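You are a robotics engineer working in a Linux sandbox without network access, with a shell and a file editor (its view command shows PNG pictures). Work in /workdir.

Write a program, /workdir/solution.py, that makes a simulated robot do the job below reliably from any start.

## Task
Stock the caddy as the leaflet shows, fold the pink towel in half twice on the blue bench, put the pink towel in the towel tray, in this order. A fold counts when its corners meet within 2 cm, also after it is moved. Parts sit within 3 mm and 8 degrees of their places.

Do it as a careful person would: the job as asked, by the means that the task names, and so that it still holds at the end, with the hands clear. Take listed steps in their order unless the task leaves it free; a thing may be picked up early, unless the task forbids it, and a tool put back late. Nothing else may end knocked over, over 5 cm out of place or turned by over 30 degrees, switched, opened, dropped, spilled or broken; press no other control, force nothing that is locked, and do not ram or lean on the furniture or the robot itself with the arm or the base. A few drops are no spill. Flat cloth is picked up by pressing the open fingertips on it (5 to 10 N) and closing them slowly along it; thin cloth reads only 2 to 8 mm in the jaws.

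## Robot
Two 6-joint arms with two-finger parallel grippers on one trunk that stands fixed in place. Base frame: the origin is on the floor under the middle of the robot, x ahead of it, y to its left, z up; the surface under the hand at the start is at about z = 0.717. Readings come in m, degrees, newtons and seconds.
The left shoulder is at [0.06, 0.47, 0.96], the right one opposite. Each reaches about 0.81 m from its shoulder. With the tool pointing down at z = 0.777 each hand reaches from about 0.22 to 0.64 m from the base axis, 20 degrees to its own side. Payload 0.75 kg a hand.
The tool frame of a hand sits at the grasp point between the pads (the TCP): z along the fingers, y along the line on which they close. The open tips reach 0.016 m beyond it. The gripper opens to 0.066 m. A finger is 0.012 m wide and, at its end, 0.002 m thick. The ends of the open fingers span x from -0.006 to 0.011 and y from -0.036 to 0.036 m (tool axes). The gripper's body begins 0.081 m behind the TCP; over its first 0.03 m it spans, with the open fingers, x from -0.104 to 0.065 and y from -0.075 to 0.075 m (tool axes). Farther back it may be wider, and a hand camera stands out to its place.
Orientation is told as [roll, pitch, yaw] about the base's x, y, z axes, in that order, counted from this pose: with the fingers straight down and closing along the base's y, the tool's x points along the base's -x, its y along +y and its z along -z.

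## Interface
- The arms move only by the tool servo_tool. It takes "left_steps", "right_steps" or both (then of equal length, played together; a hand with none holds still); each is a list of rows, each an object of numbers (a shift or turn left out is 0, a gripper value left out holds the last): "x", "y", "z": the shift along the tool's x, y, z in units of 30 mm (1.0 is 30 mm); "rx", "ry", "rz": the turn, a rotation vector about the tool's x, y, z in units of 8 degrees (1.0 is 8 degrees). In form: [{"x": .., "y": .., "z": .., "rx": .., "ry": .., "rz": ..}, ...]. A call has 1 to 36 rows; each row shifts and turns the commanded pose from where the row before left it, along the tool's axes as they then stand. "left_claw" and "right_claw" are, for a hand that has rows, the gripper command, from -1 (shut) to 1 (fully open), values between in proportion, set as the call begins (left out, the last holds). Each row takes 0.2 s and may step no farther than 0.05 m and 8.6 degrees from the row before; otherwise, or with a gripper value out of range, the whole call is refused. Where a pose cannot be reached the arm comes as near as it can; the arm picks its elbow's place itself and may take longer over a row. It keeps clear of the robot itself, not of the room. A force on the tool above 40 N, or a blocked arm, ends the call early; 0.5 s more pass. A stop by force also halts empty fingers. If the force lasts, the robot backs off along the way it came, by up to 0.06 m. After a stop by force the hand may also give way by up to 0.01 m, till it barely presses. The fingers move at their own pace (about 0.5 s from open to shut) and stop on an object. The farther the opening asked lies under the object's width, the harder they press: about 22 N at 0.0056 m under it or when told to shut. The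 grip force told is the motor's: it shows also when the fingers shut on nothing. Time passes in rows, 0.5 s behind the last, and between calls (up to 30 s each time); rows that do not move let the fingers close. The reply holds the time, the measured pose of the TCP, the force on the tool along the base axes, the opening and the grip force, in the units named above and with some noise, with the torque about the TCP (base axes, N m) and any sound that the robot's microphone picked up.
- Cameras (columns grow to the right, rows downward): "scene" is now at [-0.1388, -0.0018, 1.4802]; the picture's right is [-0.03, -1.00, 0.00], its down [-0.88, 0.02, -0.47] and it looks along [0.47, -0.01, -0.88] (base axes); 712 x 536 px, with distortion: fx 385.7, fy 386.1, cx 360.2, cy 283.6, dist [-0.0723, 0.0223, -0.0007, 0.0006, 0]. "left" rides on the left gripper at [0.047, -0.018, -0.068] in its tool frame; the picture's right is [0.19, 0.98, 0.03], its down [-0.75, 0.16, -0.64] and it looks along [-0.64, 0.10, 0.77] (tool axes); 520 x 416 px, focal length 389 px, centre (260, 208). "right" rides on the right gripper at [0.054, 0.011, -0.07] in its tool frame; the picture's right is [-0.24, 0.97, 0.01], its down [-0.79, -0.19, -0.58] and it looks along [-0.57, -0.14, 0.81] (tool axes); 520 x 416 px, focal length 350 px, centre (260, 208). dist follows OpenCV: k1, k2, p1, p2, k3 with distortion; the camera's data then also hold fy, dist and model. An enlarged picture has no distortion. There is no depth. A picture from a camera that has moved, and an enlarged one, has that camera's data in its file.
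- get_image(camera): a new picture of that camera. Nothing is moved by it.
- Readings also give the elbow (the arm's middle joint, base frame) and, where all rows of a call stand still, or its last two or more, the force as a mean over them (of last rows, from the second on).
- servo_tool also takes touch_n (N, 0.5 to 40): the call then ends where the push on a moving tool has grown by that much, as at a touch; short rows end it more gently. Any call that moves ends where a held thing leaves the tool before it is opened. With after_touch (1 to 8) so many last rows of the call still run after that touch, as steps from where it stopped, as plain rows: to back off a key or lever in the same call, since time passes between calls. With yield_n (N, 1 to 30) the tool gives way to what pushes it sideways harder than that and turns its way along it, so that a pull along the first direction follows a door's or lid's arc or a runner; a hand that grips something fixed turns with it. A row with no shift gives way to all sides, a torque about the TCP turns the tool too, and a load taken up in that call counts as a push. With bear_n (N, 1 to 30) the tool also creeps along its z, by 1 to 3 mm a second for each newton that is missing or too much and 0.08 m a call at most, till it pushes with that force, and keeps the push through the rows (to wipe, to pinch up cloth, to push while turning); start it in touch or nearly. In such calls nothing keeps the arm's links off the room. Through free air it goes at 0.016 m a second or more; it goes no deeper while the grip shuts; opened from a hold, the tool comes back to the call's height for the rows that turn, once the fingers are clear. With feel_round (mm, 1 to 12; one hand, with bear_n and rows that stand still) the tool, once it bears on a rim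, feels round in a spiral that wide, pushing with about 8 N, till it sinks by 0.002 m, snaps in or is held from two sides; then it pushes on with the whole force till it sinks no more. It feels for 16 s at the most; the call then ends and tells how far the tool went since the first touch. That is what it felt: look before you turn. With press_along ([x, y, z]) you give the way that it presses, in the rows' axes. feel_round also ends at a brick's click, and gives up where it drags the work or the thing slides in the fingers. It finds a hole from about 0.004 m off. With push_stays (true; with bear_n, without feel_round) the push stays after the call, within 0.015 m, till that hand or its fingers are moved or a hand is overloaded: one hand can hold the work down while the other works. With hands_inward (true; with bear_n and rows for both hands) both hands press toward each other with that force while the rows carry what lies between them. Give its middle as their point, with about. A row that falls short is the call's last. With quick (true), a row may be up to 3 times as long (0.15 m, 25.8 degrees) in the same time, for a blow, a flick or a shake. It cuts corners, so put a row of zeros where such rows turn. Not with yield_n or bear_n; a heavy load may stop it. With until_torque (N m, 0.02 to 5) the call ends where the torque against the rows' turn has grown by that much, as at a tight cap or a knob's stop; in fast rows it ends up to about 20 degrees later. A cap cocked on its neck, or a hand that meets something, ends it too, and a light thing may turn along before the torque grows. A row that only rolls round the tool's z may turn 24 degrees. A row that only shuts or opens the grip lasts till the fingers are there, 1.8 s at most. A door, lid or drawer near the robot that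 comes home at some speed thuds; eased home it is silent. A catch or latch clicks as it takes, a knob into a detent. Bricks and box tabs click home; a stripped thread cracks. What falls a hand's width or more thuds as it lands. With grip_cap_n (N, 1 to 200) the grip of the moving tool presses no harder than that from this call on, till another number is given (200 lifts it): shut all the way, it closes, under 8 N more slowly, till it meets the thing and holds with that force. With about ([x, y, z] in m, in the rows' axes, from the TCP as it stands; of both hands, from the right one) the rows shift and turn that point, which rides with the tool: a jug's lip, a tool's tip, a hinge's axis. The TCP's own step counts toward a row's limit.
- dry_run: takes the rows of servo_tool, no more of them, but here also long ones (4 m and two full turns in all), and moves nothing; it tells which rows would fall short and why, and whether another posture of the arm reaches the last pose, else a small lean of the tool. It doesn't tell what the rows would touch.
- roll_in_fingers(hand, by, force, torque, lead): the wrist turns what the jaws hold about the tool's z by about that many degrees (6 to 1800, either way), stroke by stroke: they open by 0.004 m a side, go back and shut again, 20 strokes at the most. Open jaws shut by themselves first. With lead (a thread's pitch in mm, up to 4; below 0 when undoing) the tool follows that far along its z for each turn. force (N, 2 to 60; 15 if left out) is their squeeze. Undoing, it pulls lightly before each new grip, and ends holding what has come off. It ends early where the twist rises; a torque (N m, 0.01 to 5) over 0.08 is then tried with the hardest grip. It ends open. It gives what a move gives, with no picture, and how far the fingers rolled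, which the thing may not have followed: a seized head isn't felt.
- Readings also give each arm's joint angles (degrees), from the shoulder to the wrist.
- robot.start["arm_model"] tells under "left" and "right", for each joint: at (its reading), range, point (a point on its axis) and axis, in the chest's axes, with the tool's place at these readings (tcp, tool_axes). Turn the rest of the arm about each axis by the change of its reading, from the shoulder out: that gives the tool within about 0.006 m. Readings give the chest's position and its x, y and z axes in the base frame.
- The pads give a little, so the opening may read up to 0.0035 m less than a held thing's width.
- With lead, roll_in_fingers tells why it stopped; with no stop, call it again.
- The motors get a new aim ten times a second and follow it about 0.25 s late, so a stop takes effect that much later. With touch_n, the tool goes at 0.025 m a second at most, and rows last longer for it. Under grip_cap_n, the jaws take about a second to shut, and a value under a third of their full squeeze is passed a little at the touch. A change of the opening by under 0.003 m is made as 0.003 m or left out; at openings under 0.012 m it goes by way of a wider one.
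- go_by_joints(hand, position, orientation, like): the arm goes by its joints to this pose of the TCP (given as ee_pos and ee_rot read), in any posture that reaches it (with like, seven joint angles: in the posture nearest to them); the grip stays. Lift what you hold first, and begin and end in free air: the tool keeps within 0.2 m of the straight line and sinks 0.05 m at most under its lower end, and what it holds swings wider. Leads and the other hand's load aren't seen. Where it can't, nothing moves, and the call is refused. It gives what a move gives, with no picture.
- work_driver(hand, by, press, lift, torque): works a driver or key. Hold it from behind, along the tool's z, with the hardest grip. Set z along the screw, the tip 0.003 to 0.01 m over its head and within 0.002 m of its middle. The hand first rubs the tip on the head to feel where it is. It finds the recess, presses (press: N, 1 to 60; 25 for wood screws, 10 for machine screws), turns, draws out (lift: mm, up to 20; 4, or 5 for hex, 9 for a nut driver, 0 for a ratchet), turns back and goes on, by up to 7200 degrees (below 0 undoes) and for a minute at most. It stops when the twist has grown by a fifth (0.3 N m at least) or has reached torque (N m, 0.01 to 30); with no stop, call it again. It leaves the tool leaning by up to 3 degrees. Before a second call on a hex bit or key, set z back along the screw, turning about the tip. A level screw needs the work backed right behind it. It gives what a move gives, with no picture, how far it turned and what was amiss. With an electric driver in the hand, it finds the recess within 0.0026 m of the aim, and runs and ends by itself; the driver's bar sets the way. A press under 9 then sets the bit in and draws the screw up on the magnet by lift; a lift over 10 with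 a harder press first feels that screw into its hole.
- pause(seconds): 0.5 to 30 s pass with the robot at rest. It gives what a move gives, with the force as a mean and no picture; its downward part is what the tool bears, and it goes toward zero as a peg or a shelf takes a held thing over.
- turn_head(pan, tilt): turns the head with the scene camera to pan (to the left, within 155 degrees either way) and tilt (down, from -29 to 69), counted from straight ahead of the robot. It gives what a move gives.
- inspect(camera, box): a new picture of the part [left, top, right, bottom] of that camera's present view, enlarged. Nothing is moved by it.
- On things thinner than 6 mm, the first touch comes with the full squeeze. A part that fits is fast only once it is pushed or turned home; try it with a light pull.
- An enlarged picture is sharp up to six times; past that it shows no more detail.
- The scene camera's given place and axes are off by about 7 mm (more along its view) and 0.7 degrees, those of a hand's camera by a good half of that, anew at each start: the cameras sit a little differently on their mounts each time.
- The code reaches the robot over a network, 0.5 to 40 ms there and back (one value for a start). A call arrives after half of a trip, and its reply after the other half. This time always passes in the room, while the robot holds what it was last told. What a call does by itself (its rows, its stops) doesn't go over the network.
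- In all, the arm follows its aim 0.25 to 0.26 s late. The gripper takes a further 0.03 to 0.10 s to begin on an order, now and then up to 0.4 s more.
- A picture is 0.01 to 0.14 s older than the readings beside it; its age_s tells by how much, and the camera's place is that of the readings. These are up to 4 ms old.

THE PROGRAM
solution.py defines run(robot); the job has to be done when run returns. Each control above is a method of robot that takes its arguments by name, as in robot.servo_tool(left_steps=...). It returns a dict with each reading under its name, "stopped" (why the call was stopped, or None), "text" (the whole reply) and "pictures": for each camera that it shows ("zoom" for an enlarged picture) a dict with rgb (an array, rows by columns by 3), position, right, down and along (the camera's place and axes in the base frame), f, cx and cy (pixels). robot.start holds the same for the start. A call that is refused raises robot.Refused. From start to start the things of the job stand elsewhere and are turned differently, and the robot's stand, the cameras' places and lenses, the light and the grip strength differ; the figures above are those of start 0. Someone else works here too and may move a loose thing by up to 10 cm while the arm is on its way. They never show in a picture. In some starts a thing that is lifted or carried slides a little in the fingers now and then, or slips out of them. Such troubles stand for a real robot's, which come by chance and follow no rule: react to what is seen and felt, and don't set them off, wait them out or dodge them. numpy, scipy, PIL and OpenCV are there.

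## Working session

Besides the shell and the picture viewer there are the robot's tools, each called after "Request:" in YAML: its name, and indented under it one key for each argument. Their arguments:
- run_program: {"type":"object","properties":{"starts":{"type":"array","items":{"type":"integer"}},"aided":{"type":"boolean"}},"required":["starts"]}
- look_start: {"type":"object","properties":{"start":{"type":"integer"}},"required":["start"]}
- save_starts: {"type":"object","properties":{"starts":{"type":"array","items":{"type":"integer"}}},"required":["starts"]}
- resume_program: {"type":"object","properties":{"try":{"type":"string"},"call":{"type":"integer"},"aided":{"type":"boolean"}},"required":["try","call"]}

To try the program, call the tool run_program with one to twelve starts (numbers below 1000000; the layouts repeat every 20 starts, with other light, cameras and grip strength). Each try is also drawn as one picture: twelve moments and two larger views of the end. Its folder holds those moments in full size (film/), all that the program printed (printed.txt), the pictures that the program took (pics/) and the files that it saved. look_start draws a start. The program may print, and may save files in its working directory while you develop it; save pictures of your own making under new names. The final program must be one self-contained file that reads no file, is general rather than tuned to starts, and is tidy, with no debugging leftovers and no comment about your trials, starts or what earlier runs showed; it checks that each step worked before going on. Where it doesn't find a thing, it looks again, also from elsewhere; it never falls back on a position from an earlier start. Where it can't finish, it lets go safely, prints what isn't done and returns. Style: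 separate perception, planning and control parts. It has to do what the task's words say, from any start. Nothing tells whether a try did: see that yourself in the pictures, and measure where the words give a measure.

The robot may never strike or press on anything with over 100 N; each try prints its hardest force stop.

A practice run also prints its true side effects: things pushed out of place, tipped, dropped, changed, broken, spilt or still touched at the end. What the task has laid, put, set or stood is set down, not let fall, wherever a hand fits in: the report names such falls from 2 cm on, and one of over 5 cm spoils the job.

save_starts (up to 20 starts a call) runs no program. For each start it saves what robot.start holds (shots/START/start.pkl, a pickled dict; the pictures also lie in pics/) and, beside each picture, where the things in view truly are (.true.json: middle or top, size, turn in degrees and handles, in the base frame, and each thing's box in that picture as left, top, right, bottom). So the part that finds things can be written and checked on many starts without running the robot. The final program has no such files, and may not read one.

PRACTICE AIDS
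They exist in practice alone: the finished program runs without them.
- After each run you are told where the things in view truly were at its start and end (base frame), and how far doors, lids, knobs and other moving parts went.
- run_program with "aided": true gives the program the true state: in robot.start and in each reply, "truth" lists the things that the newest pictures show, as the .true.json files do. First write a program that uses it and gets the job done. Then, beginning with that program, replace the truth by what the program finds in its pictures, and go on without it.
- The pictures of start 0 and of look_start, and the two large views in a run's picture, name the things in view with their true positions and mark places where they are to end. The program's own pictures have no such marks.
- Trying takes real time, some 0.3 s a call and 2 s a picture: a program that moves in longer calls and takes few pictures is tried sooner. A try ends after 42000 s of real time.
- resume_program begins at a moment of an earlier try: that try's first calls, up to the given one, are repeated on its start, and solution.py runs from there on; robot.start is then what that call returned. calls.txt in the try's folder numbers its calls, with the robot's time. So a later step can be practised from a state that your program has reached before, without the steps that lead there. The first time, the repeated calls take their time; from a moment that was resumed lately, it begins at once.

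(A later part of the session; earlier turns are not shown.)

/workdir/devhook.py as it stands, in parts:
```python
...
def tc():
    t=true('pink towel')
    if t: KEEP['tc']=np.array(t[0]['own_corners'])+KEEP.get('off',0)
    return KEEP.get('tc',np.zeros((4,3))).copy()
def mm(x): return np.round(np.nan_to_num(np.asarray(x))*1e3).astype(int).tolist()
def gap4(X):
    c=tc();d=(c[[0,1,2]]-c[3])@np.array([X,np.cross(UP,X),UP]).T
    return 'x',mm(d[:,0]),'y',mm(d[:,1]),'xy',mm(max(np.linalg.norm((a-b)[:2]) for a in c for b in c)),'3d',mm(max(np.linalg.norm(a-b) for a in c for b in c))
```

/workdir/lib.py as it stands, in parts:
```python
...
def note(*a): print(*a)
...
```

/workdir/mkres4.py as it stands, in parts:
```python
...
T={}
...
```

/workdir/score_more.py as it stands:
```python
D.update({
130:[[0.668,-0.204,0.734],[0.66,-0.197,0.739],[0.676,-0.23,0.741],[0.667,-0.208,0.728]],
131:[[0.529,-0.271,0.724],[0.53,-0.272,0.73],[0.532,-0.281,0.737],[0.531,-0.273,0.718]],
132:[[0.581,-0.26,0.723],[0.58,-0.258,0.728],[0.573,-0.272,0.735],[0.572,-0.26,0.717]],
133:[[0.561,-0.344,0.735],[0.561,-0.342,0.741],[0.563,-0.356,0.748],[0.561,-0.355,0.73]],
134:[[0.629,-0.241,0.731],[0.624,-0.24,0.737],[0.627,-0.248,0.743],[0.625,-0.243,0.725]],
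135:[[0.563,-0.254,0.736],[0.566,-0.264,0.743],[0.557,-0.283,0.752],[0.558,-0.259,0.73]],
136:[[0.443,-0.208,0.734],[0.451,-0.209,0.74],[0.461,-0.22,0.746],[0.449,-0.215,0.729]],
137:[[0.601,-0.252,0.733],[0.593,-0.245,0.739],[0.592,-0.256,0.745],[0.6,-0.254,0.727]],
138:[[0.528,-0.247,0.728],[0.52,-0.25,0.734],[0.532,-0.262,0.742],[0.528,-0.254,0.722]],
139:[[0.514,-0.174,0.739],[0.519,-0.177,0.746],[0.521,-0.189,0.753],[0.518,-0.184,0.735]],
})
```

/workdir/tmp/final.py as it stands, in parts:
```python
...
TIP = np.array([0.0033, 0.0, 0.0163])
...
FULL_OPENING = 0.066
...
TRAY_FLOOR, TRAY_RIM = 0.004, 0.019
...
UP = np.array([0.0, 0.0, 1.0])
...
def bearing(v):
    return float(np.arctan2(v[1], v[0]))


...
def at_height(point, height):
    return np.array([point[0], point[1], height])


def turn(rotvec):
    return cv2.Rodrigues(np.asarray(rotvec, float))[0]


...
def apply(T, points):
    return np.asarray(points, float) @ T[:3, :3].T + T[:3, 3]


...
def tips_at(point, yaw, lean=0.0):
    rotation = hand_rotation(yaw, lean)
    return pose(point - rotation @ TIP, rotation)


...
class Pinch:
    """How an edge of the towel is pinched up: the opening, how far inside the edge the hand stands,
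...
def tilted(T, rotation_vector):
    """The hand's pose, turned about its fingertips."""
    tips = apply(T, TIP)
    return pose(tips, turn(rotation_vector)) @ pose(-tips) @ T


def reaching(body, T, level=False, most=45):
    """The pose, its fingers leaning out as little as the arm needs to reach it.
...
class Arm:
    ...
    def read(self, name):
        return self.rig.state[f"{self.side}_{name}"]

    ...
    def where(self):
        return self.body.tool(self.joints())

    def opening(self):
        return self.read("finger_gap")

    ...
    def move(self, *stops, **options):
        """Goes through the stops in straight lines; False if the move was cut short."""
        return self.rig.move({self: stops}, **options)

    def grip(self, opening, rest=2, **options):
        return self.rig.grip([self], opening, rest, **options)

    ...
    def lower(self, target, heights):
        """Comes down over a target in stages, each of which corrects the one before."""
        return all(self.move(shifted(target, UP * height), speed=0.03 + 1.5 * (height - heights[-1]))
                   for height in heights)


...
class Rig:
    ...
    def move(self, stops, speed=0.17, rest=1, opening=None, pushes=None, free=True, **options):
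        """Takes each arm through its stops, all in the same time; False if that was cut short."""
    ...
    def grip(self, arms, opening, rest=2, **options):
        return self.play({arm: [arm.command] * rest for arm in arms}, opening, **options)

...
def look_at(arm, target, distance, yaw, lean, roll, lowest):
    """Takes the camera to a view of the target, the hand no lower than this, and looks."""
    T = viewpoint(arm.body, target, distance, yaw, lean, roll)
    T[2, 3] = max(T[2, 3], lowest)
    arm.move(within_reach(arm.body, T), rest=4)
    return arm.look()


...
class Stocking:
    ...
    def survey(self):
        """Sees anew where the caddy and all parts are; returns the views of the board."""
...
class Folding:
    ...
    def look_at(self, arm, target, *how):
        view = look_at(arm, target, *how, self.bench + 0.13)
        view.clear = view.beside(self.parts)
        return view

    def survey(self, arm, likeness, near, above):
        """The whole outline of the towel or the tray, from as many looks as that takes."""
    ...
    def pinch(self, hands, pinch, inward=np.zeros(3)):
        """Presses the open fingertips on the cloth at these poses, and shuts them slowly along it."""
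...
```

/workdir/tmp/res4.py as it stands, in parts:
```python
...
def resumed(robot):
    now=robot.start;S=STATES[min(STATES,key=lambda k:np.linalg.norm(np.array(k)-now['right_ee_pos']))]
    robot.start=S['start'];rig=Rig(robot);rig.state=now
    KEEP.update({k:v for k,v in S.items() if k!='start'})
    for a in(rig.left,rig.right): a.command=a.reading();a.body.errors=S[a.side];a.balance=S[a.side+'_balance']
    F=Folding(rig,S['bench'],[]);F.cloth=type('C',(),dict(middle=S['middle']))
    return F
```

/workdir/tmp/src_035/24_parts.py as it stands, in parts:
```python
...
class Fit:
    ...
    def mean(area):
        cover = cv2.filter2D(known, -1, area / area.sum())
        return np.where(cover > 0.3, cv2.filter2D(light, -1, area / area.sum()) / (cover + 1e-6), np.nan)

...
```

```bash
cd /workdir && cat score.py | head -60; python3 score.py 100 | tail -50; ls
```

```text
import numpy as np,itertools,sys
D={
120:[[0.506,-0.215,0.73],[0.505,-0.213,0.736],[0.506,-0.22,0.742],[0.503,-0.215,0.724]],
121:[[0.568,-0.294,0.726],[0.568,-0.29,0.732],[0.568,-0.301,0.738],[0.568,-0.297,0.721]],
122:[[0.609,-0.292,0.724],[0.609,-0.295,0.73],[0.605,-0.298,0.736],[0.605,-0.294,0.718]],
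123:[[0.541,-0.301,0.728],[0.542,-0.291,0.734],[0.543,-0.309,0.74],[0.54,-0.308,0.723]],
124:[[0.53,-0.343,0.734],[0.534,-0.341,0.739],[0.533,-0.355,0.746],[0.528,-0.347,0.728]],
125:[[0.584,-0.223,0.727],[0.584,-0.224,0.733],[0.592,-0.231,0.739],[0.582,-0.228,0.721]],
126:[[0.581,-0.335,0.731],[0.575,-0.332,0.736],[0.575,-0.34,0.742],[0.577,-0.338,0.725]],
127:[[0.594,-0.199,0.737],[0.601,-0.2,0.742],[0.607,-0.208,0.751],[0.589,-0.202,0.731]],
128:[[0.612,-0.13,0.723],[0.613,-0.129,0.729],[0.617,-0.14,0.735],[0.612,-0.13,0.717]],
129:[[0.556,-0.161,0.727],[0.557,-0.148,0.731],[0.558,-0.159,0.739],[0.548,-0.172,0.722]],
}
exec(open('score_more.py').read())
for k,c in D.items():
    if k<int(sys.argv[1]): continue
    c=np.array(c)*1e3;P=list(itertools.combinations(range(4),2))
    print(k,'from above %.1f'%max(np.linalg.norm((c[i]-c[j])[:2]) for i,j in P),' in space %.1f'%max(np.linalg.norm(c[i]-c[j]) for i,j in P),' '.join('%d%d:%2.0f'%(i,j,np.linalg.norm(c[i]-c[j])) for i,j in P))
120 from above 7.1  in space 18.9 01: 6 02:13 03: 7 12: 9 13:12 23:19
121 from above 11.0  in space 17.5 01: 7 02:14 03: 6 12:13 13:13 23:17
122 from above 7.2  in space 18.4 01: 7 02:14 03: 7 12: 8 13:13 23:18
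123 from above 18.0  in space 20.3 01:12 02:15 03: 9 12:19 13:20 23:17
124 from above 14.0  in space 20.3 01: 7 02:17 03: 7 12:16 13:14 23:20
125 from above 11.3  in space 20.8 01: 6 02:16 03: 8 12:12 13:13 23:21
126 from above 8.0  in space 17.2 01: 8 02:13 03: 8 12:10 13:13 23:17
127 from above 19.0  in space 27.6 01: 9 02:21 03: 8 12:13 13:16 23:28
128 from above 11.7  in space 21.2 01: 6 02:16 03: 6 12:13 13:12 23:21
129 from above 25.6  in space 27.2 01:14 02:12 03:14 12:14 13:27 23:24
130 from above 36.7  in space 36.7 01:12 02:28 03: 7 12:37 13:17 23:27
131 from above 10.4  in space 20.6 01: 6 02:17 03: 7 12:12 13:12 23:21
132 from above 15.7  in space 21.7 01: 5 02:19 03:11 12:17 13:14 23:22
133 from above 14.1  in space 18.1 01: 6 02:18 03:12 12:16 13:17 23:18
134 from above 8.5  in space 18.8 01: 8 02:14 03: 7 12:10 13:12 23:19
135 from above 29.6  in space 33.7 01:13 02:34 03: 9 12:23 13:16 23:33
136 from above 21.6  in space 24.7 01:10 02:25 03:10 12:16 13:13 23:21
137 from above 11.4  in space 19.8 01:12 02:16 03: 6 12:13 13:17 23:20
138 from above 17.0  in space 21.9 01:10 02:21 03: 9 12:19 13:15 23:22
139 from above 16.6  in space 21.7 01: 9 02:22 03:11 12:14 13:13 23:19
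__pycache__
allpics.py
an1.py
an10.py
an13.py
an14.py
an15.py
an16.py
an17.py
an18.py
an19.py
an2.py
an20.py
an21.py
an22.py
an23.py
an24.py
an25.py
an26.py
an27.py
an28.py
an29.py
an3.py
an30.py
an31.py
an32.py
an33.py
an34.py
an35.py
an36.py
an37.py
an38.py
an39.py
an4.py
an40.py
an41.py
an42.py
an43.py
an44.py
an45.py
an46.py
an47.py
an48.py
an5.py
an50.py
an51.py
an52.py
an53.py
an54.py
an55.py
an56.py
an6.py
an7.py
an8.py
an9.py
build.sh
cache.py
calls.py
chk_tray.py
dev.py
devhook.py
ed.py
ex1.py
ex10.py
ex11.py
ex12.py
ex13.py
ex14.py
ex15.py
ex16.py
ex17.py
ex18.py
ex19.py
ex2.py
ex20.py
ex21.py
ex22.py
ex23.py
ex24.py
ex25.py
ex3.py
ex4.py
ex5.py
ex6.py
ex7.py
ex8.py
ex9.py
exbase.py
exc.py
exf1.py
exf2.py
lib.py
m2.py
m3.py
m4.py
m5.py
m6.py
mkf2.py
mkfinal.py
mkres.py
mkres3.py
mkres4.py
mont.py
picmap.py
pics
pics.py
plot.py
replay.py
ringdev.py
run_main.py
runs
score.py
score_more.py
shots
solution.py
src
st.sh
start0
tl.py
tmp
tw.sh
var.py
zooms.py
```

```bash
cd /workdir && cat score_more.py; ls runs | tail -30; ls runs/087_start130; cat an36.py; python3 an36.py 074 | tail -20
```

```text
D.update({
130:[[0.668,-0.204,0.734],[0.66,-0.197,0.739],[0.676,-0.23,0.741],[0.667,-0.208,0.728]],
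131:[[0.529,-0.271,0.724],[0.53,-0.272,0.73],[0.532,-0.281,0.737],[0.531,-0.273,0.718]],
132:[[0.581,-0.26,0.723],[0.58,-0.258,0.728],[0.573,-0.272,0.735],[0.572,-0.26,0.717]],
133:[[0.561,-0.344,0.735],[0.561,-0.342,0.741],[0.563,-0.356,0.748],[0.561,-0.355,0.73]],
134:[[0.629,-0.241,0.731],[0.624,-0.24,0.737],[0.627,-0.248,0.743],[0.625,-0.243,0.725]],
135:[[0.563,-0.254,0.736],[0.566,-0.264,0.743],[0.557,-0.283,0.752],[0.558,-0.259,0.73]],
136:[[0.443,-0.208,0.734],[0.451,-0.209,0.74],[0.461,-0.22,0.746],[0.449,-0.215,0.729]],
137:[[0.601,-0.252,0.733],[0.593,-0.245,0.739],[0.592,-0.256,0.745],[0.6,-0.254,0.727]],
138:[[0.528,-0.247,0.728],[0.52,-0.25,0.734],[0.532,-0.262,0.742],[0.528,-0.254,0.722]],
139:[[0.514,-0.174,0.739],[0.519,-0.177,0.746],[0.521,-0.189,0.753],[0.518,-0.184,0.735]],
})
075_start123
075_start124
075_start125
075_start126
075_start127
075_start128
075_start129
076_start1005
077_start77
078_start77
079_start77
080_start1005
081_start77
082_start1005
083_start77
084_start1005
085_start129
086_start129
087_start130
087_start131
087_start132
087_start133
087_start134
087_start135
087_start136
087_start137
087_start138
087_start139
088_start77
089_start1005
calls.txt
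film
film.png
pics
printed.txt
solution.py
# compact table of towel results
import sys,re,glob,numpy as np
A=[]
for d in sorted(sum([glob.glob(f'runs/{r}_start*') for r in sys.argv[1:]],[])):
    o=open(d+'/out.txt').read();f=lambda k:eval(re.findall(k+r' (.*)',o)[-1])
    fails=re.findall(r'(?:FAIL|EXC) (.{0,60})',o)
    if 'LAID' not in o: print(d[5:],fails);continue
    a,b,c=np.array(f('FOLD1')),f('FOLD2'),f('LAID');row=[*a[0,:2],*a[1,:2],*b[1],*b[3],b[5],*c[1],*c[3],c[5],c[7],b[3][0]+b[3][1]-b[3][2]];A.append(row)
    fmt='%3d %2d %3d %2d | x%3d%3d%3d y%3d%3d%3d =%2d | x%3d%3d%3d y%3d%3d%3d =%2d (%2d) G%2d'
    print('%-7s'%(d[5:9]+d[14:]),fmt%tuple(row),*[round(float(g)*1e4) for g in re.findall(r'\] gap \[(\S+)\]',o)],re.findall(r'in tray .* (\S+)',o)[-1],fails or '')
for n,v in(('mean',np.mean(A,0)),('std',np.std(A,0))): print('%-7s'%n,fmt%tuple(np.round(v)))
074_1005   5  4   7 21 | x  4 -2 -7 y  4 16  6 =16 | x 17 14 11 y-16 -4-17 =23 (26) G14 63 89 -40 
074_1012   2 11   2 14 | x  2 -1 -3 y  9 10 -3 =13 | x  4  4  5 y  4  8 -2 =10 (18) G22 68 90 -22 
074_1027  -1  7   3 10 | x  1  4 -1 y  5  9 -5 =15 | x  2  7  6 y  0  4 -9 =14 (20) G19 73 92 -26 
074_1030  -3  7   8 18 | x -2 -4 -8 y  7 11  2 =11 | x  0 -1 -1 y -3  4-12 =16 (22) G16 63 70 -8 
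074_41   -1 10   6 13 | x  0  1 -8 y  8  9 -2 =14 | x  3  6 -1 y  3  3 -8 =13 (19) G19 127 90 -17 
074_46    0 10   2 18 | x  1 -1  0 y 10 11  1 =11 | x  2  2  3 y  5  5 -3 = 8 (18) G20 72 95 -26 
074_60   -2 18   7 16 | x  0 -2 -1 y 17 23 15 =23 | x  5  9 10 y  9 13  7 =16 (21) G25 61 97 -7 
074_64   -5  6   9 18 | x -3 -6-17 y  6  4 -3 =17 | x -1 -2 -8 y  0 -1 -7 =11 (21) G13 76 100 -26 
074_71   -1  8   0 14 | x  1  8  7 y  8 11  1 =13 | x  0  8 15 y  3  7 -6 =18 (26) G18 65 89 -28 
074_77   -1 10   2 15 | x  1  4  5 y 10 15  4 =16 | x  2  6 12 y  5  9 -6 =16 (23) G21 68 92 -23 
074_86   -1 13   0 18 | x  0 -3 -2 y 10 11  0 =12 | x  3  1  5 y  8  9 -4 =14 (18) G21 62 88 -31 
074_87   -6 12   1 19 | x -6 -7-11 y 12  7  8 =14 | x -3 -3 -7 y  7  5  5 = 8 (20) G11 65 84 -29 
mean     -1 10   4 16 | x  0 -1 -4 y  9 11  2 =15 | x  3  4  4 y  2  5 -5 =14 (21) G18
std       3  4   3  3 | x  2  4  6 y  3  5  5 = 3 | x  5  5  7 y  6  4  6 = 4 ( 3) G 4
```

```bash
cd /workdir && cat m6.py; ls runs/087_start130/pics | tail -8; ls runs/087_start135/pics | tail -4; ls runs/087_start134/pics | tail -4;  ls runs/087_start136/pics | tail -4
```

```text
# crops round the towel: python3 m6.py RUN:start:pic,pic ...
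import sys,glob,numpy as np
from PIL import Image,ImageDraw
from scipy import ndimage
rows=[]
for a in sys.argv[1:]:
    r,s,ps=a.split(':');row=[]
    for p in ps.split(','):
        im=Image.open(glob.glob(f'runs/{r}_start{s}/pics/{p}_*.png')[0]).convert('RGB');x=np.array(im).astype(int)
        m=(x[...,0]>x[...,1]+25)&(x[...,2]>x[...,1]+5);l,n=ndimage.label(m);m=l==1+np.argmax(np.bincount(l.ravel())[1:]);yy,xx=np.nonzero(m)
        c=np.array([xx.min()+xx.max(),yy.min()+yy.max()])/2;h=max(np.ptp(xx),np.ptp(yy))/2+8
        g=x.sum(-1);k=np.clip(1+1.5*(g/np.median(g[m])-1),.2,2);x=np.where(m[...,None],x*k[...,None]*.9,x).clip(0,255)
        im=Image.fromarray(np.uint8(x)).crop((*(c-h),*(c+h))).resize((310,310),Image.BICUBIC);ImageDraw.Draw(im).text((3,3),s+' '+p,fill=(255,255,0));row.append(im)
    rows.append(row)
W=Image.new('RGB',(310*max(map(len,rows)),310*len(rows)))
for j,row in enumerate(rows):
    for i,im in enumerate(row): W.paste(im,(310*i,310*j))
W.save('/tmp/m.png')
481_right.json
481_right.png
483_right.json
483_right.png
502_right.json
502_right.png
504_right.json
504_right.png
490_right.json
490_right.png
492_right.json
492_right.png
482_right.json
482_right.png
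484_right.json
484_right.png
490_right.json
490_right.png
492_right.json
492_right.png
```

```bash
cd /workdir && python3 m6.py 087:130:481,483,502,504 087:135:490,492 087:136:490,492 087:134:482,484
```

```text
(no output)
```

View /tmp/m.png

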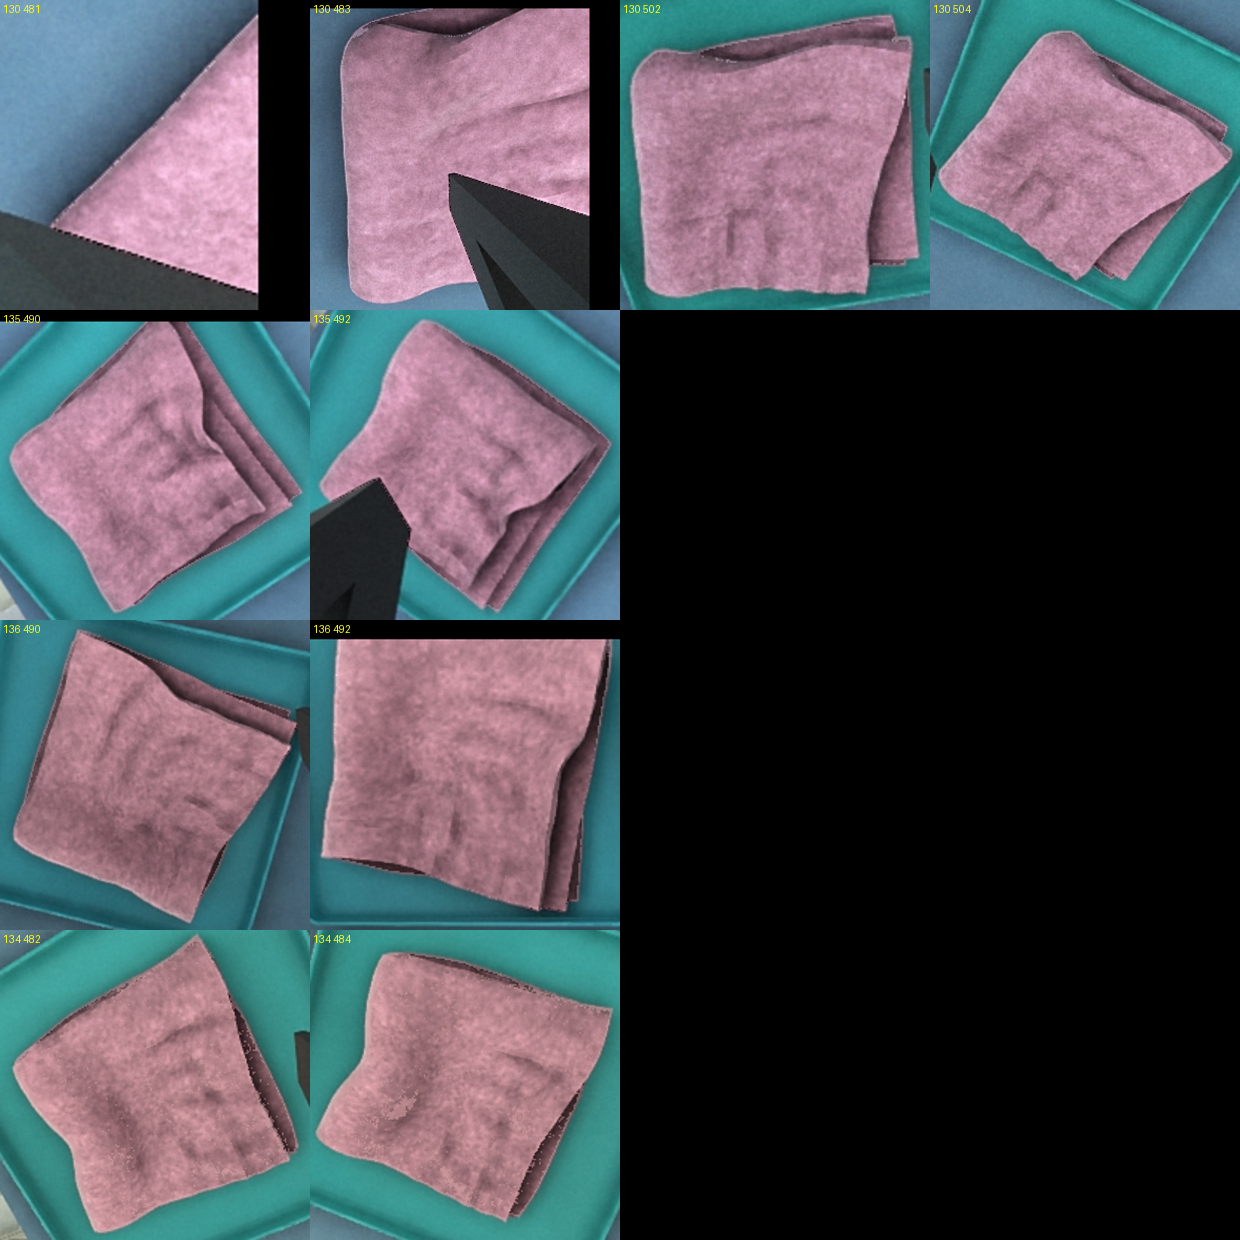

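```bash
cd /workdir; cat mkres4.py; cat ex25.py; cat build.sh; cat ex12.py; grep -n "def gap4" -A14 devhook.py; grep -n "def tc" -A8 devhook.py; tail -12 runs/074_start1005/calls.txt | cut -c1-150; grep -n "TRAY_\|CLOTH_TH\|^TIP\|TOWEL_SIDE =" src/0*.py src/1*.py src/2*.py
```

```text
# states for resuming towel runs at a note: python3 mkres4.py KEY 068_1027 ...  -> tmp/res4.py (huge), defines resumed(robot)
import sys,re,lib;from lib import *
lib.note=lambda *a:0
T={}
for s in sys.argv[2:]:
    d=f'runs/{s[:4]}start{s[4:]}';L=pickle.load(open(d+'/log.pkl','rb'));K=L['keep'];o=open(d+'/out.txt').read()
    n=int(re.findall(r'\[(\d+) \d+s\] '+sys.argv[1],o)[-1]);r=L['calls'][n-1][2]
    st={k:v for k,v in L['start'].items() if k not in('text','truth')};st['pictures']={c:{k:v for k,v in p.items() if k!='rgb'} for c,p in st['pictures'].items()}
    mid=eval(re.findall(r'survey \d+ (\[.*?\])',o[o.rindex(sys.argv[1]):])[0])
    T[tuple(r['right_ee_pos'])]=dict(name=s,start=st,middle=np.array(mid)/1e3,**{k:K[k] for k in('left','right','left_balance','right_balance','bench','off')})
    print(s,'resume at',n)
open('tmp/res4.py','w').write(f'''
array=np.array
STATES={T!r}
def resumed(robot):
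    now=robot.start;S=STATES[min(STATES,key=lambda k:np.linalg.norm(np.array(k)-now['right_ee_pos']))]
    robot.start=S['start'];rig=Rig(robot);rig.state=now
    KEEP.update({{k:v for k,v in S.items() if k!='start'}})
    for a in(rig.left,rig.right): a.command=a.reading();a.body.errors=S[a.side];a.balance=S[a.side+'_balance']
    F=Folding(rig,S['bench'],[]);F.cloth=type('C',(),dict(middle=S['middle']))
    return F
''')

def tell(F,tag):
    c=tc();T=F.right.where();R=turn(UP*(yaw_of(T)-np.pi/2));tip=apply(T,TIP);d=(c[:3]-c[3])@R
    note("D",tag,'rim tip %4d c %4d'%(F.tray.distance_to(tip)*1e3,F.tray.distance_to(c[3])*1e3),'h',mm(tip[2]-F.bench),'c3',mm((c[3]-at_height(tip,F.bench))@R),'x',mm(d[:,0]),'y',mm(d[:,1]),'z',mm(d[2,2]),F.right.opening())
def run(robot):
    F=resumed(robot);F.left.move(parking_pose(F.left.body));F.find_cloth(4);F.find_tray();arm=F.right
    bundle,tray=F.cloth,F.tray;note('D before',gap4(bundle.ahead))
    bundle.yaw+=np.pi/2;bundle.ahead,bundle.left=bundle.left,-bundle.ahead
    OFF_MIDDLE[SPINE_PINCH]=.015
    spine=F.pinch_right_edge(SPINE_PINCH,3);tell(F,'pinched');arm.look()
    straight = bearing(tray.middle - bundle.middle) + np.pi / 2
    yaw = straight + wrap(tray.yaw - straight, np.pi / 2)
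    way = heading(yaw - np.pi / 2)
    end = at_height(tray.middle, F.bench+TRAY_FLOOR) + 0.039 * way + OFF_MIDDLE[SPINE_PINCH] * heading(yaw)
    c=at_height(bundle.middle,F.bench)
    st=[(spine + UP * 0.045, bundle.yaw)]+[(c+r*heading(a-np.pi/2)+UP*.05,a) for r,a in zip((.075,.09,.11),np.linspace(bundle.yaw,straight,4)[1:])]
    st+=[(end - 0.14 * way + UP * .056, yaw),(end - 0.08 * way + UP * .052, yaw), (end - 0.02 * way + UP * 0.042, yaw),(end + UP * 0.028, yaw)]
    stops=[rolled(arm.body,tips_at(p,y)) for p,y in st]
    for i,T in enumerate(stops): arm.move(T,speed=.05,rest=0);tell(F,i)
    arm.grip(0.05,rest=4);arm.move(reaching(arm.body,shifted(stops[-1],UP*0.1)),speed=0.06,opening=FULL_OPENING);tell(F,'laid')
    F.survey(arm, pinkness, tray.middle, 0.016)
#!/bin/bash
# usage: build.sh [extra experiment file]
cd /workdir; cat src/*.py $1 devhook.py > solution.py; python3 -m py_compile solution.py
def run(robot):
    rig=Rig(robot)
    rig.right.move(parking_pose(rig.right.body))
    S=Stocking(rig.left);S.measure()
    F=Folding(rig,S.caddy.board_height-BOARD_THICKNESS,S.parts());F.measure()
    KEEP['off']=at_height((F.cloth.corners-tc()).mean(0),0);F.measure=lambda:0
    F.run()
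40:def gap4(X):
41-    c=tc();d=(c[[0,1,2]]-c[3])@np.array([X,np.cross(UP,X),UP]).T
42-    return 'x',mm(d[:,0]),'y',mm(d[:,1]),'xy',mm(max(np.linalg.norm((a-b)[:2]) for a in c for b in c)),'3d',mm(max(np.linalg.norm(a-b) for a in c for b in c))
35:def tc():
36-    t=true('pink towel')
37-    if t: KEEP['tc']=np.array(t[0]['own_corners'])+KEEP.get('off',0)
38-    return KEEP.get('tc',np.zeros((4,3))).copy()
39-def mm(x): return np.round(np.nan_to_num(np.asarray(x))*1e3).astype(int).tolist()
40-def gap4(X):
41-    c=tc();d=(c[[0,1,2]]-c[3])@np.array([X,np.cross(UP,X),UP]).T
42-    return 'x',mm(d[:,0]),'y',mm(d[:,1]),'xy',mm(max(np.linalg.norm((a-b)[:2]) for a in c for b in c)),'3d',mm(max(np.linalg.norm(a-b) for a in c for b in c))
135 230.2 s servo_tool
136 232.0 s servo_tool
137 233.1 s servo_tool
138 238.1 s servo_tool
139 240.2 s servo_tool
140 241.6 s servo_tool
141 243.1 s servo_tool
142 245.6 s servo_tool
143 249.6 s servo_tool
144 249.6 s get_image
145 252.6 s servo_tool
146 252.6 s get_image
src/05_models.py:7:TIP = np.array([0.0033, 0.0, 0.0163])
src/05_models.py:33:TOWEL_SIDE, CLOTH_THICKNESS = 0.31, 0.004
src/05_models.py:34:TRAY_FLOOR, TRAY_RIM = 0.004, 0.019
```

```bash
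cd /workdir && cat src/26_towel.py src/40_control.py
```

```text
# ======================================================================
# Perception: the towel and the tray
# ======================================================================

def pinkness(view):
    """From zero to one: how much each pixel looks like the towel; glare makes it paler."""
    hsv = view.hsv
    least = np.where(view.glare[..., 0], 0.05, 0.12)
    return (hue_match(hsv, 325, 48) * np.clip((hsv[..., 1] - least) / 0.08, 0, 1)
            * (hsv[..., 2] > 0.25) * ~view.glare[..., 1]).astype(np.float32)


def tealness(view):
    hsv = view.hsv
    return hue_match(hsv, 180, 17) * np.clip((hsv[..., 1] - 0.4) / 0.1, 0, 1) * (hsv[..., 2] > 0.15)


def largest_patch(mask):
    labels, count = ndimage.label(mask)
    return labels == 1 + np.argmax(np.bincount(labels.ravel())[1:]) if count else mask


class Chart:
    """What several views show of one level, as seen from straight above."""
    CELL = 0.0015

    def __init__(self, views, height):
        self.views = views
        self.grid = plane_grid(pose([0.47, -0.05, height]), 0.36, 0.6, self.CELL)
        self.pixels = [view.project(self.grid) for view in views]
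        self.weights = []
        for view, pixels in zip(views, self.pixels):
            rays = view.camera[:3, 3] - self.grid
            self.weights.append(sample(view.clear, pixels) * rays[..., 2] ** 2 / (rays ** 2).sum(-1) ** 2)

    def outline(self, likeness, near=None):
        """The largest patch of one look, anywhere or in the neighbourhood of a point; or None."""
        alike = sum(weight * sample(likeness(view), pixels)
                    for view, pixels, weight in zip(self.views, self.pixels, self.weights))
        known = sum(self.weights) > 0
        if near is not None:
            known &= np.linalg.norm(self.grid - near, axis=-1) < 0.06
        mask = ndimage.binary_opening(known & (alike > 0.5 * sum(self.weights)))
        patch = ndimage.binary_fill_holes(largest_patch(mask))
        if patch.sum() < 150:
            return None
        return Outline(self.grid[patch],
                       self.grid[ndimage.binary_dilation(patch, iterations=3) & ~known & ~patch])


# The ways out of a rectangle to its corners: near left, near right, far right, far left.
DIAGONALS = np.array([[-1.0, 1, 0], [-1, -1, 0], [1, -1, 0], [1, 1, 0]])


class Outline:
    """A flat thing: the points that it covers, those beside it that no view showed, and the
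    least rectangle round it, whose x points more or less ahead."""

    def __init__(self, points, unseen):
        self.points, self.unseen = points, unseen
        angle = np.radians(cv2.minAreaRect(np.float32(points[:, :2]))[2])
        self.yaw = wrap(angle, np.pi / 2)
        rotation = turn(UP * self.yaw)
        local = points @ rotation
        self.middle = rotation @ (local.max(0) + local.min(0)) / 2
        self.frame = pose(self.middle, rotation)
        self.ahead, self.left = rotation.T[:2]
        self.size = np.ptp(local, axis=0)[:2]
        self.fullness = len(points) * Chart.CELL ** 2 / self.size.prod()
        self.outward = unit(DIAGONALS @ rotation.T)
        self.corners = points[np.argmax(points @ self.outward.T, 0)]

    def edge(self, start, way, band=0.012):
        """Where a line from this point, along this way, leaves the thing for good."""
        offsets = self.points - start
        reaches = np.sort(offsets[np.abs(offsets @ np.cross(UP, way)) < band] @ way)
        outermost = round(band / Chart.CELL)
        return start + way * (reaches[-outermost] if len(reaches) > 4 * outermost else np.nan)

    def shows(self, point):
        """Whether the outline is seen at this point, rather than cut off by a view's end."""
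        return np.isfinite(point).all() and np.sum(np.linalg.norm(self.unseen - point, axis=1) < 0.008) < 12

    def distance_to(self, points):
        """How far points are beside the rectangle; negative inside it."""
        beyond = np.abs(apply(inverse(self.frame), points)[..., :2]) - self.size / 2
        return np.linalg.norm(np.maximum(beyond, 0), axis=-1) + np.minimum(beyond.max(-1), 0)


def bench_colour(view):
    """The bench's blue beside the towel, by which one camera's colours are matched to the other's."""
    towel = largest_patch(pinkness(view) > 0.5)
    distance = ndimage.distance_transform_edt(~towel)
    bench = ((abs(distance - 25) < 15) & (hue_match(view.hsv, 215, 22) > 0.4)
             & (view.hsv[..., 1] > 0.2) & (view.hsv[..., 1] < 0.58) & (view.hsv[..., 2] > 0.3))
    return np.median(view.rgb[bench], 0) if bench.sum() > 300 else None


def corner_pixel(view, expected, outward):
    """Where a view shows this corner of the flat towel, or None."""
    pink = pinkness(view)
    contours = cv2.findContours(np.uint8(pink > 0.5), cv2.RETR_EXTERNAL, cv2.CHAIN_APPROX_NONE)[0]
    pixels = np.vstack([np.zeros((0, 2))] + [c[:, 0] for c in contours if cv2.contourArea(c) > 1200])
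    offsets = view.on_level(pixels, expected[2]) - expected
    near = np.linalg.norm(offsets, axis=1) < 0.12
    if not near.any():
        return None
    pixel = pixels[near][np.argmax(offsets[near] @ outward)]
    around = view.project(view.on_level(pixel, expected[2]) + 0.012 * circle(48)[None])
    brightness = sample(view.hsv[..., 2], around)
    if (sample(view.clear, around).min() < 0.99 or np.percentile(brightness, 10) < 0.27 * brightness.max()
            or not 0.19 < sample(pink, around).mean() < 0.35):
        return None
    redness = cv2.GaussianBlur(np.maximum(view.rgb[..., 0] - view.rgb[..., 1], -25), (0, 0), 0.7)
    return cv2.cornerSubPix(redness, np.float32([[pixel]]), (7, 7), (1, 1),
                            (cv2.TERM_CRITERIA_COUNT, 10, 0))[0, 0].astype(float)


def corner_sightings(views, cloth):
    return [(view, [number], pixel, 0.7) for view in views for number in range(4)
            if (pixel := corner_pixel(view, cloth.corners[number], cloth.outward[number])) is not None]


def calibrate_on_towel(body, views, other_views, cloth):
    """Calibrates an arm on the towel's corners, which the other, calibrated arm has seen too.

    That also tells the one thing that the other arm could not find alone: its first joint's offset.
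    False if the corners were not seen well enough."""
    other = other_views[0].body
    axis = pose(other.chain.points[0])
    sightings, theirs = corner_sightings(views, cloth), corner_sightings(other_views, cloth)
    note("sightings", len(sightings), len(theirs))
    if len(sightings) < 6 or len(theirs) < 3:
        return False

    def swing(z):
        return axis @ pose(np.zeros(3), turn(other.chain.axes[0] * z[0])) @ inverse(axis)

    def corners(z):
        return cloth.corners + z[1:].reshape(4, 3)

    def their_misses(z):
        return np.ravel([(view.project(corners(z)[which]) - pixel) / (2 * noise)
                         for view, which, pixel, noise in theirs])

    z, miss = calibrate(body, views, sightings, lambda z: apply(swing(z), corners(z)),
                        [JOINT_SPREAD[0]] + [0.01, 0.01, 0.002] * 4, their_misses)
    note("corners", miss, z[1:] * 1e3, np.abs(their_misses(z)).max())
    if miss > 2.5:
        body.errors = np.zeros(12)
        return False
    other.errors[0] += z[0]
    return True


# ======================================================================
# Control
# ======================================================================

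# Friction: a joint trails its command by its play, which grows with each metre that the arm
# is stretched out; so does the shoulder's droop.
PLAY = np.radians([0.25, 0.2, 0.4, 0.15, 0.15, 0.15])
PLAY_PER_METRE = np.radians([0.0, 1.0, 0.0, 0.0, 0.0, 0.0])
DROOP_PER_METRE = np.radians([0.0, -1.2, 0.0, 0.0, 0.0, 0.0])
# The share of a joint's miss that is added to its later commands.
LEARNING = np.array([0.6, 0.7, 0.7, 0.4, 0.4, 0.4])
# Newton metres that a joint gives for each radian by which its command leads it.
STIFFNESS = np.array([43.0, 265.0, 227.0, 10.0, 37.0, 10.0])
MOST_ROWS = 36


class Arm:
    """One arm. Poses given to it and by it are true ones, as far as it is calibrated."""

    def __init__(self, rig, side):
        self.rig, self.side = rig, side
        start = rig.robot.start
        chest = pose(start["chest position"],
                     Rotation.from_matrix(np.array(start["chest axes"]).T).as_matrix())
        self.body = Body(Chain(start["arm_model"][side], chest),
                         inverse(self.reading()) @ told_camera(start["pictures"][side]))
        self.command = self.reading()
        self.bias = np.zeros(6)
        self.balance = np.ones(3)

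    def read(self, name):
        return self.rig.state[f"{self.side}_{name}"]

    def reading(self):
        rotation = Rotation.from_euler("xyz", self.read("ee_rot"), degrees=True).as_matrix()
        return pose(self.read("ee_pos"), rotation @ FINGERS_DOWN)

    def joints(self):
        chain = self.body.chain
        return chain.solve(self.reading(), np.radians(self.read("joint angles"))[chain.used])

    def where(self):
        return self.body.tool(self.joints())

    def opening(self):
        return self.read("finger_gap")

    def view_of(self, picture):
        return View(picture, self.body, self.joints(), self.opening(), self.balance)

    def look(self):
        return self.view_of(self.rig.robot.get_image(camera=self.side)["pictures"][self.side])

    def friction(self, T):
        """Each joint's play with the hand at this pose, and the middle of that play."""
        stretch = flat_distance(T[:3, 3], self.body.chain.shoulder)
        return PLAY + PLAY_PER_METRE * stretch, self.bias + DROOP_PER_METRE * stretch

    def give(self, joints):
        """How far the joints' commands lead them for each newton with which the tips push down."""
        tool, J = self.body.chain.forward(joints + self.body.errors[:6], jacobian=True)
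        return J.T @ np.r_[-UP, np.cross(tool[:3, :3] @ TIP, -UP)] / STIFFNESS

    def commands_for(self, path, push=0.0):
        """Commanded poses that take the hand along a path, leading each joint by its play and
        by what it takes to push down with so many newtons."""
        q = self.joints()
        lead = self.body.chain.solve(self.command, q) - q - self.friction(self.command)[1]
        commands = []
        for T in path:
            before, q = q, self.body.joints_for(T, q)
            play, middle = self.friction(T)
            lead = np.clip(np.clip(lead, -play, play) + 5 * (q - before), -play, play)
            commands.append(self.body.chain.forward(q + middle + lead + push * self.give(q)))
        return commands

    def harder(self, newtons):
        """The command with which the tips push down by so many newtons more."""
        q = self.joints()
        return self.body.chain.forward(self.body.chain.solve(self.command, q) + newtons * self.give(q))

    def learn(self, target):
        q = self.joints()
        miss = np.clip(self.body.joints_for(target, q) - q, -0.012, 0.012)
        self.bias = self.bias + LEARNING * miss

    def move(self, *stops, **options):
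        """Goes through the stops in straight lines; False if the move was cut short."""
        return self.rig.move({self: stops}, **options)

    def grip(self, opening, rest=2, **options):
        return self.rig.grip([self], opening, rest, **options)

    def miss(self, target, point):
        """How far a point of the tool is beside its target, and how far above it."""
        error = apply(self.where(), point) - apply(target, point)
        return float(np.hypot(*error[:2])), float(error[2])

    def press(self, target, point):
        """Goes gently down to a target that may be blocked; how far above it the hand stays."""
        self.move(target, speed=0.03, free=False)
        short = self.miss(target, point)[1]
        self.learn(shifted(target, UP * short))
        return short

    def lower(self, target, heights):
        """Comes down over a target in stages, each of which corrects the one before."""
        return all(self.move(shifted(target, UP * height), speed=0.03 + 1.5 * (height - heights[-1]))
                   for height in heights)


def rows_for(A, B, speed):
    swing = 4 * np.linalg.norm(rotvec(A[:3, :3].T @ between(A, B, 0.25)[:3, :3]))
    return max(np.linalg.norm(B[:3, 3] - A[:3, 3]) / (0.2 * speed), swing / np.radians(6.5), 1)


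def trace_paths(ways, speed):
    """For each list of stops the poses, one for each row, along straight lines through them."""
    legs = [list(zip(stops, stops[1:])) for stops in ways]
    counts = np.ceil(np.max([[rows_for(A, B, speed) for A, B in way] for way in legs], 0)).astype(int)
    return [[between(A, B, (k + 1) / rows) for (A, B), rows in zip(way, counts) for k in range(rows)]
            for way in legs]


def row_between(A, B):
    step = inverse(A) @ B
    values = np.r_[step[:3, 3] / 0.03, np.degrees(rotvec(step[:3, :3])) / 8]
    return dict(zip(("x", "y", "z", "rx", "ry", "rz"), map(float, values)))


def rows_needed(A, B):
    step = inverse(A) @ B
    return int(max(np.linalg.norm(step[:3, 3]) / 0.048,
                   np.linalg.norm(rotvec(step[:3, :3])) / np.radians(8.3))) + 1


class Rig:
    """The robot with both arms and its newest readings."""

    def __init__(self, robot):
        self.robot, self.state = robot, robot.start
        self.left, self.right = Arm(self, "left"), Arm(self, "right")

    def move(self, stops, speed=0.17, rest=1, opening=None, pushes=None, free=True, **options):
        """Takes each arm through its stops, all in the same time; False if that was cut short."""
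        arms = list(stops)
        paths = trace_paths([[arm.where(), *stops[arm]] for arm in arms], speed)
        whole = self.play({arm: arm.commands_for(path + path[-1:] * rest, pushes[arm] if pushes else 0.0)
                           for arm, path in zip(arms, paths)}, opening, **options)
        if whole and free and not pushes:
            for arm in arms:
                arm.learn(stops[arm][-1])
        return whole

    def grip(self, arms, opening, rest=2, **options):
        return self.play({arm: [arm.command] * rest for arm in arms}, opening, **options)

    def play(self, commands, opening, **options):
        """Plays equally long lists of commanded poses; False if that was cut short."""
        arms = list(commands)
        steps, last = [], [arm.command for arm in arms]
        for poses in zip(*commands.values()):
            count = max(rows_needed(A, B) for A, B in zip(last, poses))
            steps += [[between(A, B, (k + 1) / count) for A, B in zip(last, poses)]
                      for k in range(count)]
            last = poses
        return all(self._call(arms, steps[first:first + MOST_ROWS], opening, options)
                   for first in range(0, len(steps), MOST_ROWS))

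    def _call(self, arms, steps, opening, options):
        call = dict(options)
        for arm, poses in zip(arms, zip(*steps)):
            call[f"{arm.side}_steps"] = [row_between(A, B)
                                         for A, B in zip((arm.command, *poses), poses)]
            if opening is not None:
                call[f"{arm.side}_claw"] = float(2 * np.clip(opening / FULL_OPENING, 0, 1) - 1)
        try:
            self.state = self.robot.servo_tool(**call)
        except self.robot.Refused as refusal:
            raise Failure(f"a move was refused: {refusal}") from refusal
        whole = not self.state["stopped"] and "out of reach" not in self.state["text"]
        for arm, last in zip(arms, steps[-1]):
            arm.command = last
            if not whole:
                arm.command, arm.bias = arm.reading(), np.zeros(6)
        return whole
```

```bash
cd /workdir && python3 mkres4.py LAID 074_1005 074_1030 074_77 074_1027 && cat > ex26base.py <<'E'

class Fix:
    def __init__(s,F):
        s.F=F;s.arm=F.right;c=tc();b=F.cloth
        s.yaw=b.yaw+np.pi/2*np.round((bearing(c.mean(0)-b.middle)-np.pi/4-b.yaw)/(np.pi/2))
        s.R=turn(UP*s.yaw);s.ahead,s.left=s.R.T[:2];s.floor=F.bench+TRAY_FLOOR;s.o=at_height(c[3],s.floor)
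    def tell(s,tag):
        c=tc();d=(c-s.o)@s.R
        note('D',tag,'tip',mm((apply(s.arm.where(),TIP)-s.o)@s.R),'x',mm(d[:,0]),'y',mm(d[:,1]),'z',mm(d[:,2]),gap4(s.ahead)[5::2],s.arm.opening(),s.arm.read('force')[2])
    def hand(s,p,turned=0,roll=0):
        return reaching(s.arm.body,tilted(tips_at(p,s.yaw+turned),roll*s.ahead),level=True)
    def look(s):
        s.F.look_at(s.arm,s.o-.05*(s.ahead+s.left),.25,np.degrees(s.yaw),-22,0)
    def push(s,to,h=.002):
        c=tc();d=(c-s.o)@s.R;x=d[:,0].min()-.006;y=d[:,1].max()+.008;arm=s.arm
        P=lambda y,z:s.hand(s.o+s.R@[x,y,z])
        arm.move(P(y,.07),opening=0);arm.lower(P(y,h),(.03,.01,0));s.tell('down')
        for v in np.linspace(y,to,4)[1:]: arm.move(P(v+.005,h),speed=.02,rest=1);s.tell('push')
        arm.move(P(v+.012,h+.004),P(v+.014,.06),speed=.04);arm.grip(FULL_OPENING);s.tell('end')
    def pull(s,to,opening=.024,inset=.008,press=3,turned=0,margin=.012):
        c=tc();d=(c-s.o)@s.R;x,y,z=d[2];arm=s.arm;x-=margin
        P=lambda y,z:s.hand(s.o+s.R@[x,y,z],turned)
        try: s.F.pinch({arm:P(y-inset,z-.002)},Pinch(opening,inset,0,press,0.0))
        except Failure as f: note('D',f)
        s.tell('pinched');arm.look()
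        flap=(tc()[2]-apply(arm.where(),TIP))@s.left
        for v in np.linspace(y-inset,to-.012,3)[1:]: arm.move(P(v,z+.010),speed=.03);s.tell('pull')
        arm.move(P(v,z+.006),speed=.03);arm.grip(.03,rest=3);arm.move(P(v,.08),speed=.05);arm.grip(FULL_OPENING);s.tell('end')
E
cat > ex26.py <<'E'
def run(robot):
    F=resumed(robot);F.cloth=F.survey(F.right,pinkness,F.cloth.middle,.016);X=Fix(F);X.tell('start');X.look()
    X.push((tc()[2]-X.o)@X.left-.002);X.look()
E
./build.sh "tmp/res4.py ex26base.py ex26.py"
```

```text
074_1005 resume at 142
074_1030 resume at 141
074_77 resume at 142
074_1027 resume at 148
```

Request:
resume_program:
  try: "074_start1005"
  call: 142
  aided: true

```text
start 1005: the program ran to its end; ended at 270 s after 17 calls; force stops 0; side effects: none; picture: runs/090_start1005/film.png
truly, at the start (base frame, m): mouthwash beaker middle [0.453, 0.24, 0.76], turned -85.0 degrees; polish tub middle [0.418, 0.412, 0.745], turned -119.0 degrees; brushing timer middle [0.437, 0.32, 0.759], turned 80.0 degrees; microbrush tube middle [0.391, 0.357, 0.756], turned -25.0 degrees; mixing pot middle [0.288, 0.381, 0.742], turned -98.0 degrees; mixing pot middle [0.297, 0.254, 0.742], turned -36.0 degrees; varnish bottle middle [0.339, 0.348, 0.754], turned -135.0 degrees; varnish bottle middle [0.38, 0.234, 0.754], turned -85.0 degrees; floss dispenser middle [0.309, 0.32, 0.747], turned 110.0 degrees; pink towel middle [0.499, -0.012, 0.717], its own corners [[0.331, 0.134, 0.717], [0.353, -0.168, 0.718], [0.656, -0.152, 0.717], [0.635, 0.15, 0.717]], 100% lying open; blue bench top [0.623, -0.007, 0.714], turned -85.0 degrees; towel tray top [0.6, -0.324, 0.718], turned -119.0 degrees; hygiene set-up board middle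 [0.452, 0.316, 0.719], turned -85.0 degrees; hygiene caddy middle [0.566, 0.325, 0.735], turned -85.0 degrees
truly, at the end (base frame, m): mouthwash beaker middle [0.453, 0.24, 0.76], turned -85.0 degrees; brushing timer middle [0.437, 0.32, 0.759], turned 80.0 degrees; microbrush tube middle [0.391, 0.357, 0.756], turned -25.0 degrees; mixing pot middle [0.288, 0.381, 0.742], turned -98.0 degrees; mixing pot middle [0.297, 0.254, 0.742], turned -36.0 degrees; varnish bottle middle [0.339, 0.348, 0.754], turned -135.0 degrees; varnish bottle middle [0.38, 0.234, 0.754], turned -85.0 degrees; floss dispenser middle [0.309, 0.32, 0.747], turned 110.0 degrees; pink towel middle [0.602, -0.323, 0.731], its own corners [[0.603, -0.229, 0.726], [0.588, -0.228, 0.73], [0.6, -0.236, 0.741], [0.579, -0.236, 0.721]], 25% lying open; blue bench top [0.623, -0.007, 0.714], turned -85.0 degrees; towel tray top [0.6, -0.324, 0.718], turned -119.0 degrees; towel tray middle [0.6, -0.324, 0.724], turned -119.0 degrees; hygiene set-up board middle [0.452, 0.316, 0.719], turned -85.0 degrees; hygiene caddy middle [0.566, 0.325, 0.735], turned -85.0 degrees
```

```bash
cd /workdir && grep " D \|EXC" runs/090_start1005/out.txt | cut -c1-200; ls runs/090_start1005/pics | grep png | tail -3
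```

```text
[4 253s] D start tip [-75, 63, 260] x [18, 14, 12, 0] y [-14, -3, -16, 0] z [5, 11, 18, 1] (23, 26) 0.0656 0.3
[10 260s] D down tip [-5, 7, 3] x [18, 14, 12, 0] y [-14, -3, -16, 0] z [5, 11, 18, 1] (23, 26) 0 1.5
[11 262s] D push tip [-6, 5, 2] x [18, 14, 12, 0] y [-14, -3, -16, 0] z [5, 11, 18, 1] (23, 26) 0 1.2
[12 263s] D push tip [-6, -3, 0] x [18, 13, 11, 1] y [-18, -8, -19, -4] z [6, 13, 26, 1] (22, 31) 0 -0.3
[13 264s] D push tip [-6, -12, 4] x [18, 9, 11, -1] y [-20, -16, -27, -3] z [6, 13, 33, 1] (27, 42) 0 1.2
[15 268s] D end tip [-4, -7, 62] x [18, 11, 11, -1] y [-18, -5, -19, -2] z [6, 10, 21, 1] (25, 29) 0.0658 -0.8
177_right.png
179_right.png
191_right.png
```

```bash
cd /workdir; cat > ex26.py <<'E'
def run(robot):
    F=resumed(robot);F.cloth=F.survey(F.right,pinkness,F.cloth.middle,.016);X=Fix(F);X.tell('start');X.look()
    X.pull(0.0);X.look()
E
./build.sh "tmp/res4.py ex26base.py ex26.py"
```

```text
(no output)
```

Request:
resume_program:
  try: "074_start1005"
  call: 142
  aided: true

```text
start 1005: the program ran to its end; ended at 278 s after 24 calls; force stops 0; side effects: none; picture: runs/091_start1005/film.png
truly, at the start (base frame, m): mouthwash beaker middle [0.453, 0.24, 0.76], turned -85.0 degrees; polish tub middle [0.418, 0.412, 0.745], turned -119.0 degrees; brushing timer middle [0.437, 0.32, 0.759], turned 80.0 degrees; microbrush tube middle [0.391, 0.357, 0.756], turned -25.0 degrees; mixing pot middle [0.288, 0.381, 0.742], turned -98.0 degrees; mixing pot middle [0.297, 0.254, 0.742], turned -36.0 degrees; varnish bottle middle [0.339, 0.348, 0.754], turned -135.0 degrees; varnish bottle middle [0.38, 0.234, 0.754], turned -85.0 degrees; floss dispenser middle [0.309, 0.32, 0.747], turned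 110.0 degrees; pink towel middle [0.499, -0.012, 0.717], its own corners [[0.331, 0.134, 0.717], [0.353, -0.168, 0.718], [0.656, -0.152, 0.717], [0.635, 0.15, 0.717]], 100% lying open; blue bench top [0.623, -0.007, 0.714], turned -85.0 degrees; towel tray top [0.6, -0.324, 0.718], turned -119.0 degrees; hygiene set-up board middle [0.452, 0.316, 0.719], turned -85.0 degrees; hygiene caddy middle [0.566, 0.325, 0.735], turned -85.0 degrees
truly, at the end (base frame, m): mouthwash beaker middle [0.453, 0.24, 0.76], turned -85.0 degrees; polish tub middle [0.418, 0.412, 0.745], turned -119.0 degrees; brushing timer middle [0.437, 0.32, 0.759], turned 80.0 degrees; microbrush tube middle [0.391, 0.357, 0.756], turned -25.0 degrees; mixing pot middle [0.288, 0.381, 0.742], turned -98.0 degrees; mixing pot middle [0.297, 0.254, 0.742], turned -36.0 degrees; varnish bottle middle [0.339, 0.348, 0.754], turned -135.0 degrees; varnish bottle middle [0.38, 0.234, 0.754], turned -85.0 degrees; floss dispenser middle [0.309, 0.32, 0.747], turned 110.0 degrees; pink towel middle [0.598, -0.322, 0.731], its own corners [[0.59, -0.229, 0.725], [0.58, -0.224, 0.731], [0.588, -0.226, 0.739], [0.569, -0.234, 0.721]], 25% lying open; blue bench top [0.623, -0.007, 0.714], turned -85.0 degrees; towel tray top [0.6, -0.324, 0.718], turned -119.0 degrees; towel tray middle [0.6, -0.324, 0.724], turned -119.0 degrees; hygiene set-up board middle [0.452, 0.316, 0.719], turned -85.0 degrees; hygiene caddy middle [0.566, 0.325, 0.735], turned -85.0 degrees
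```

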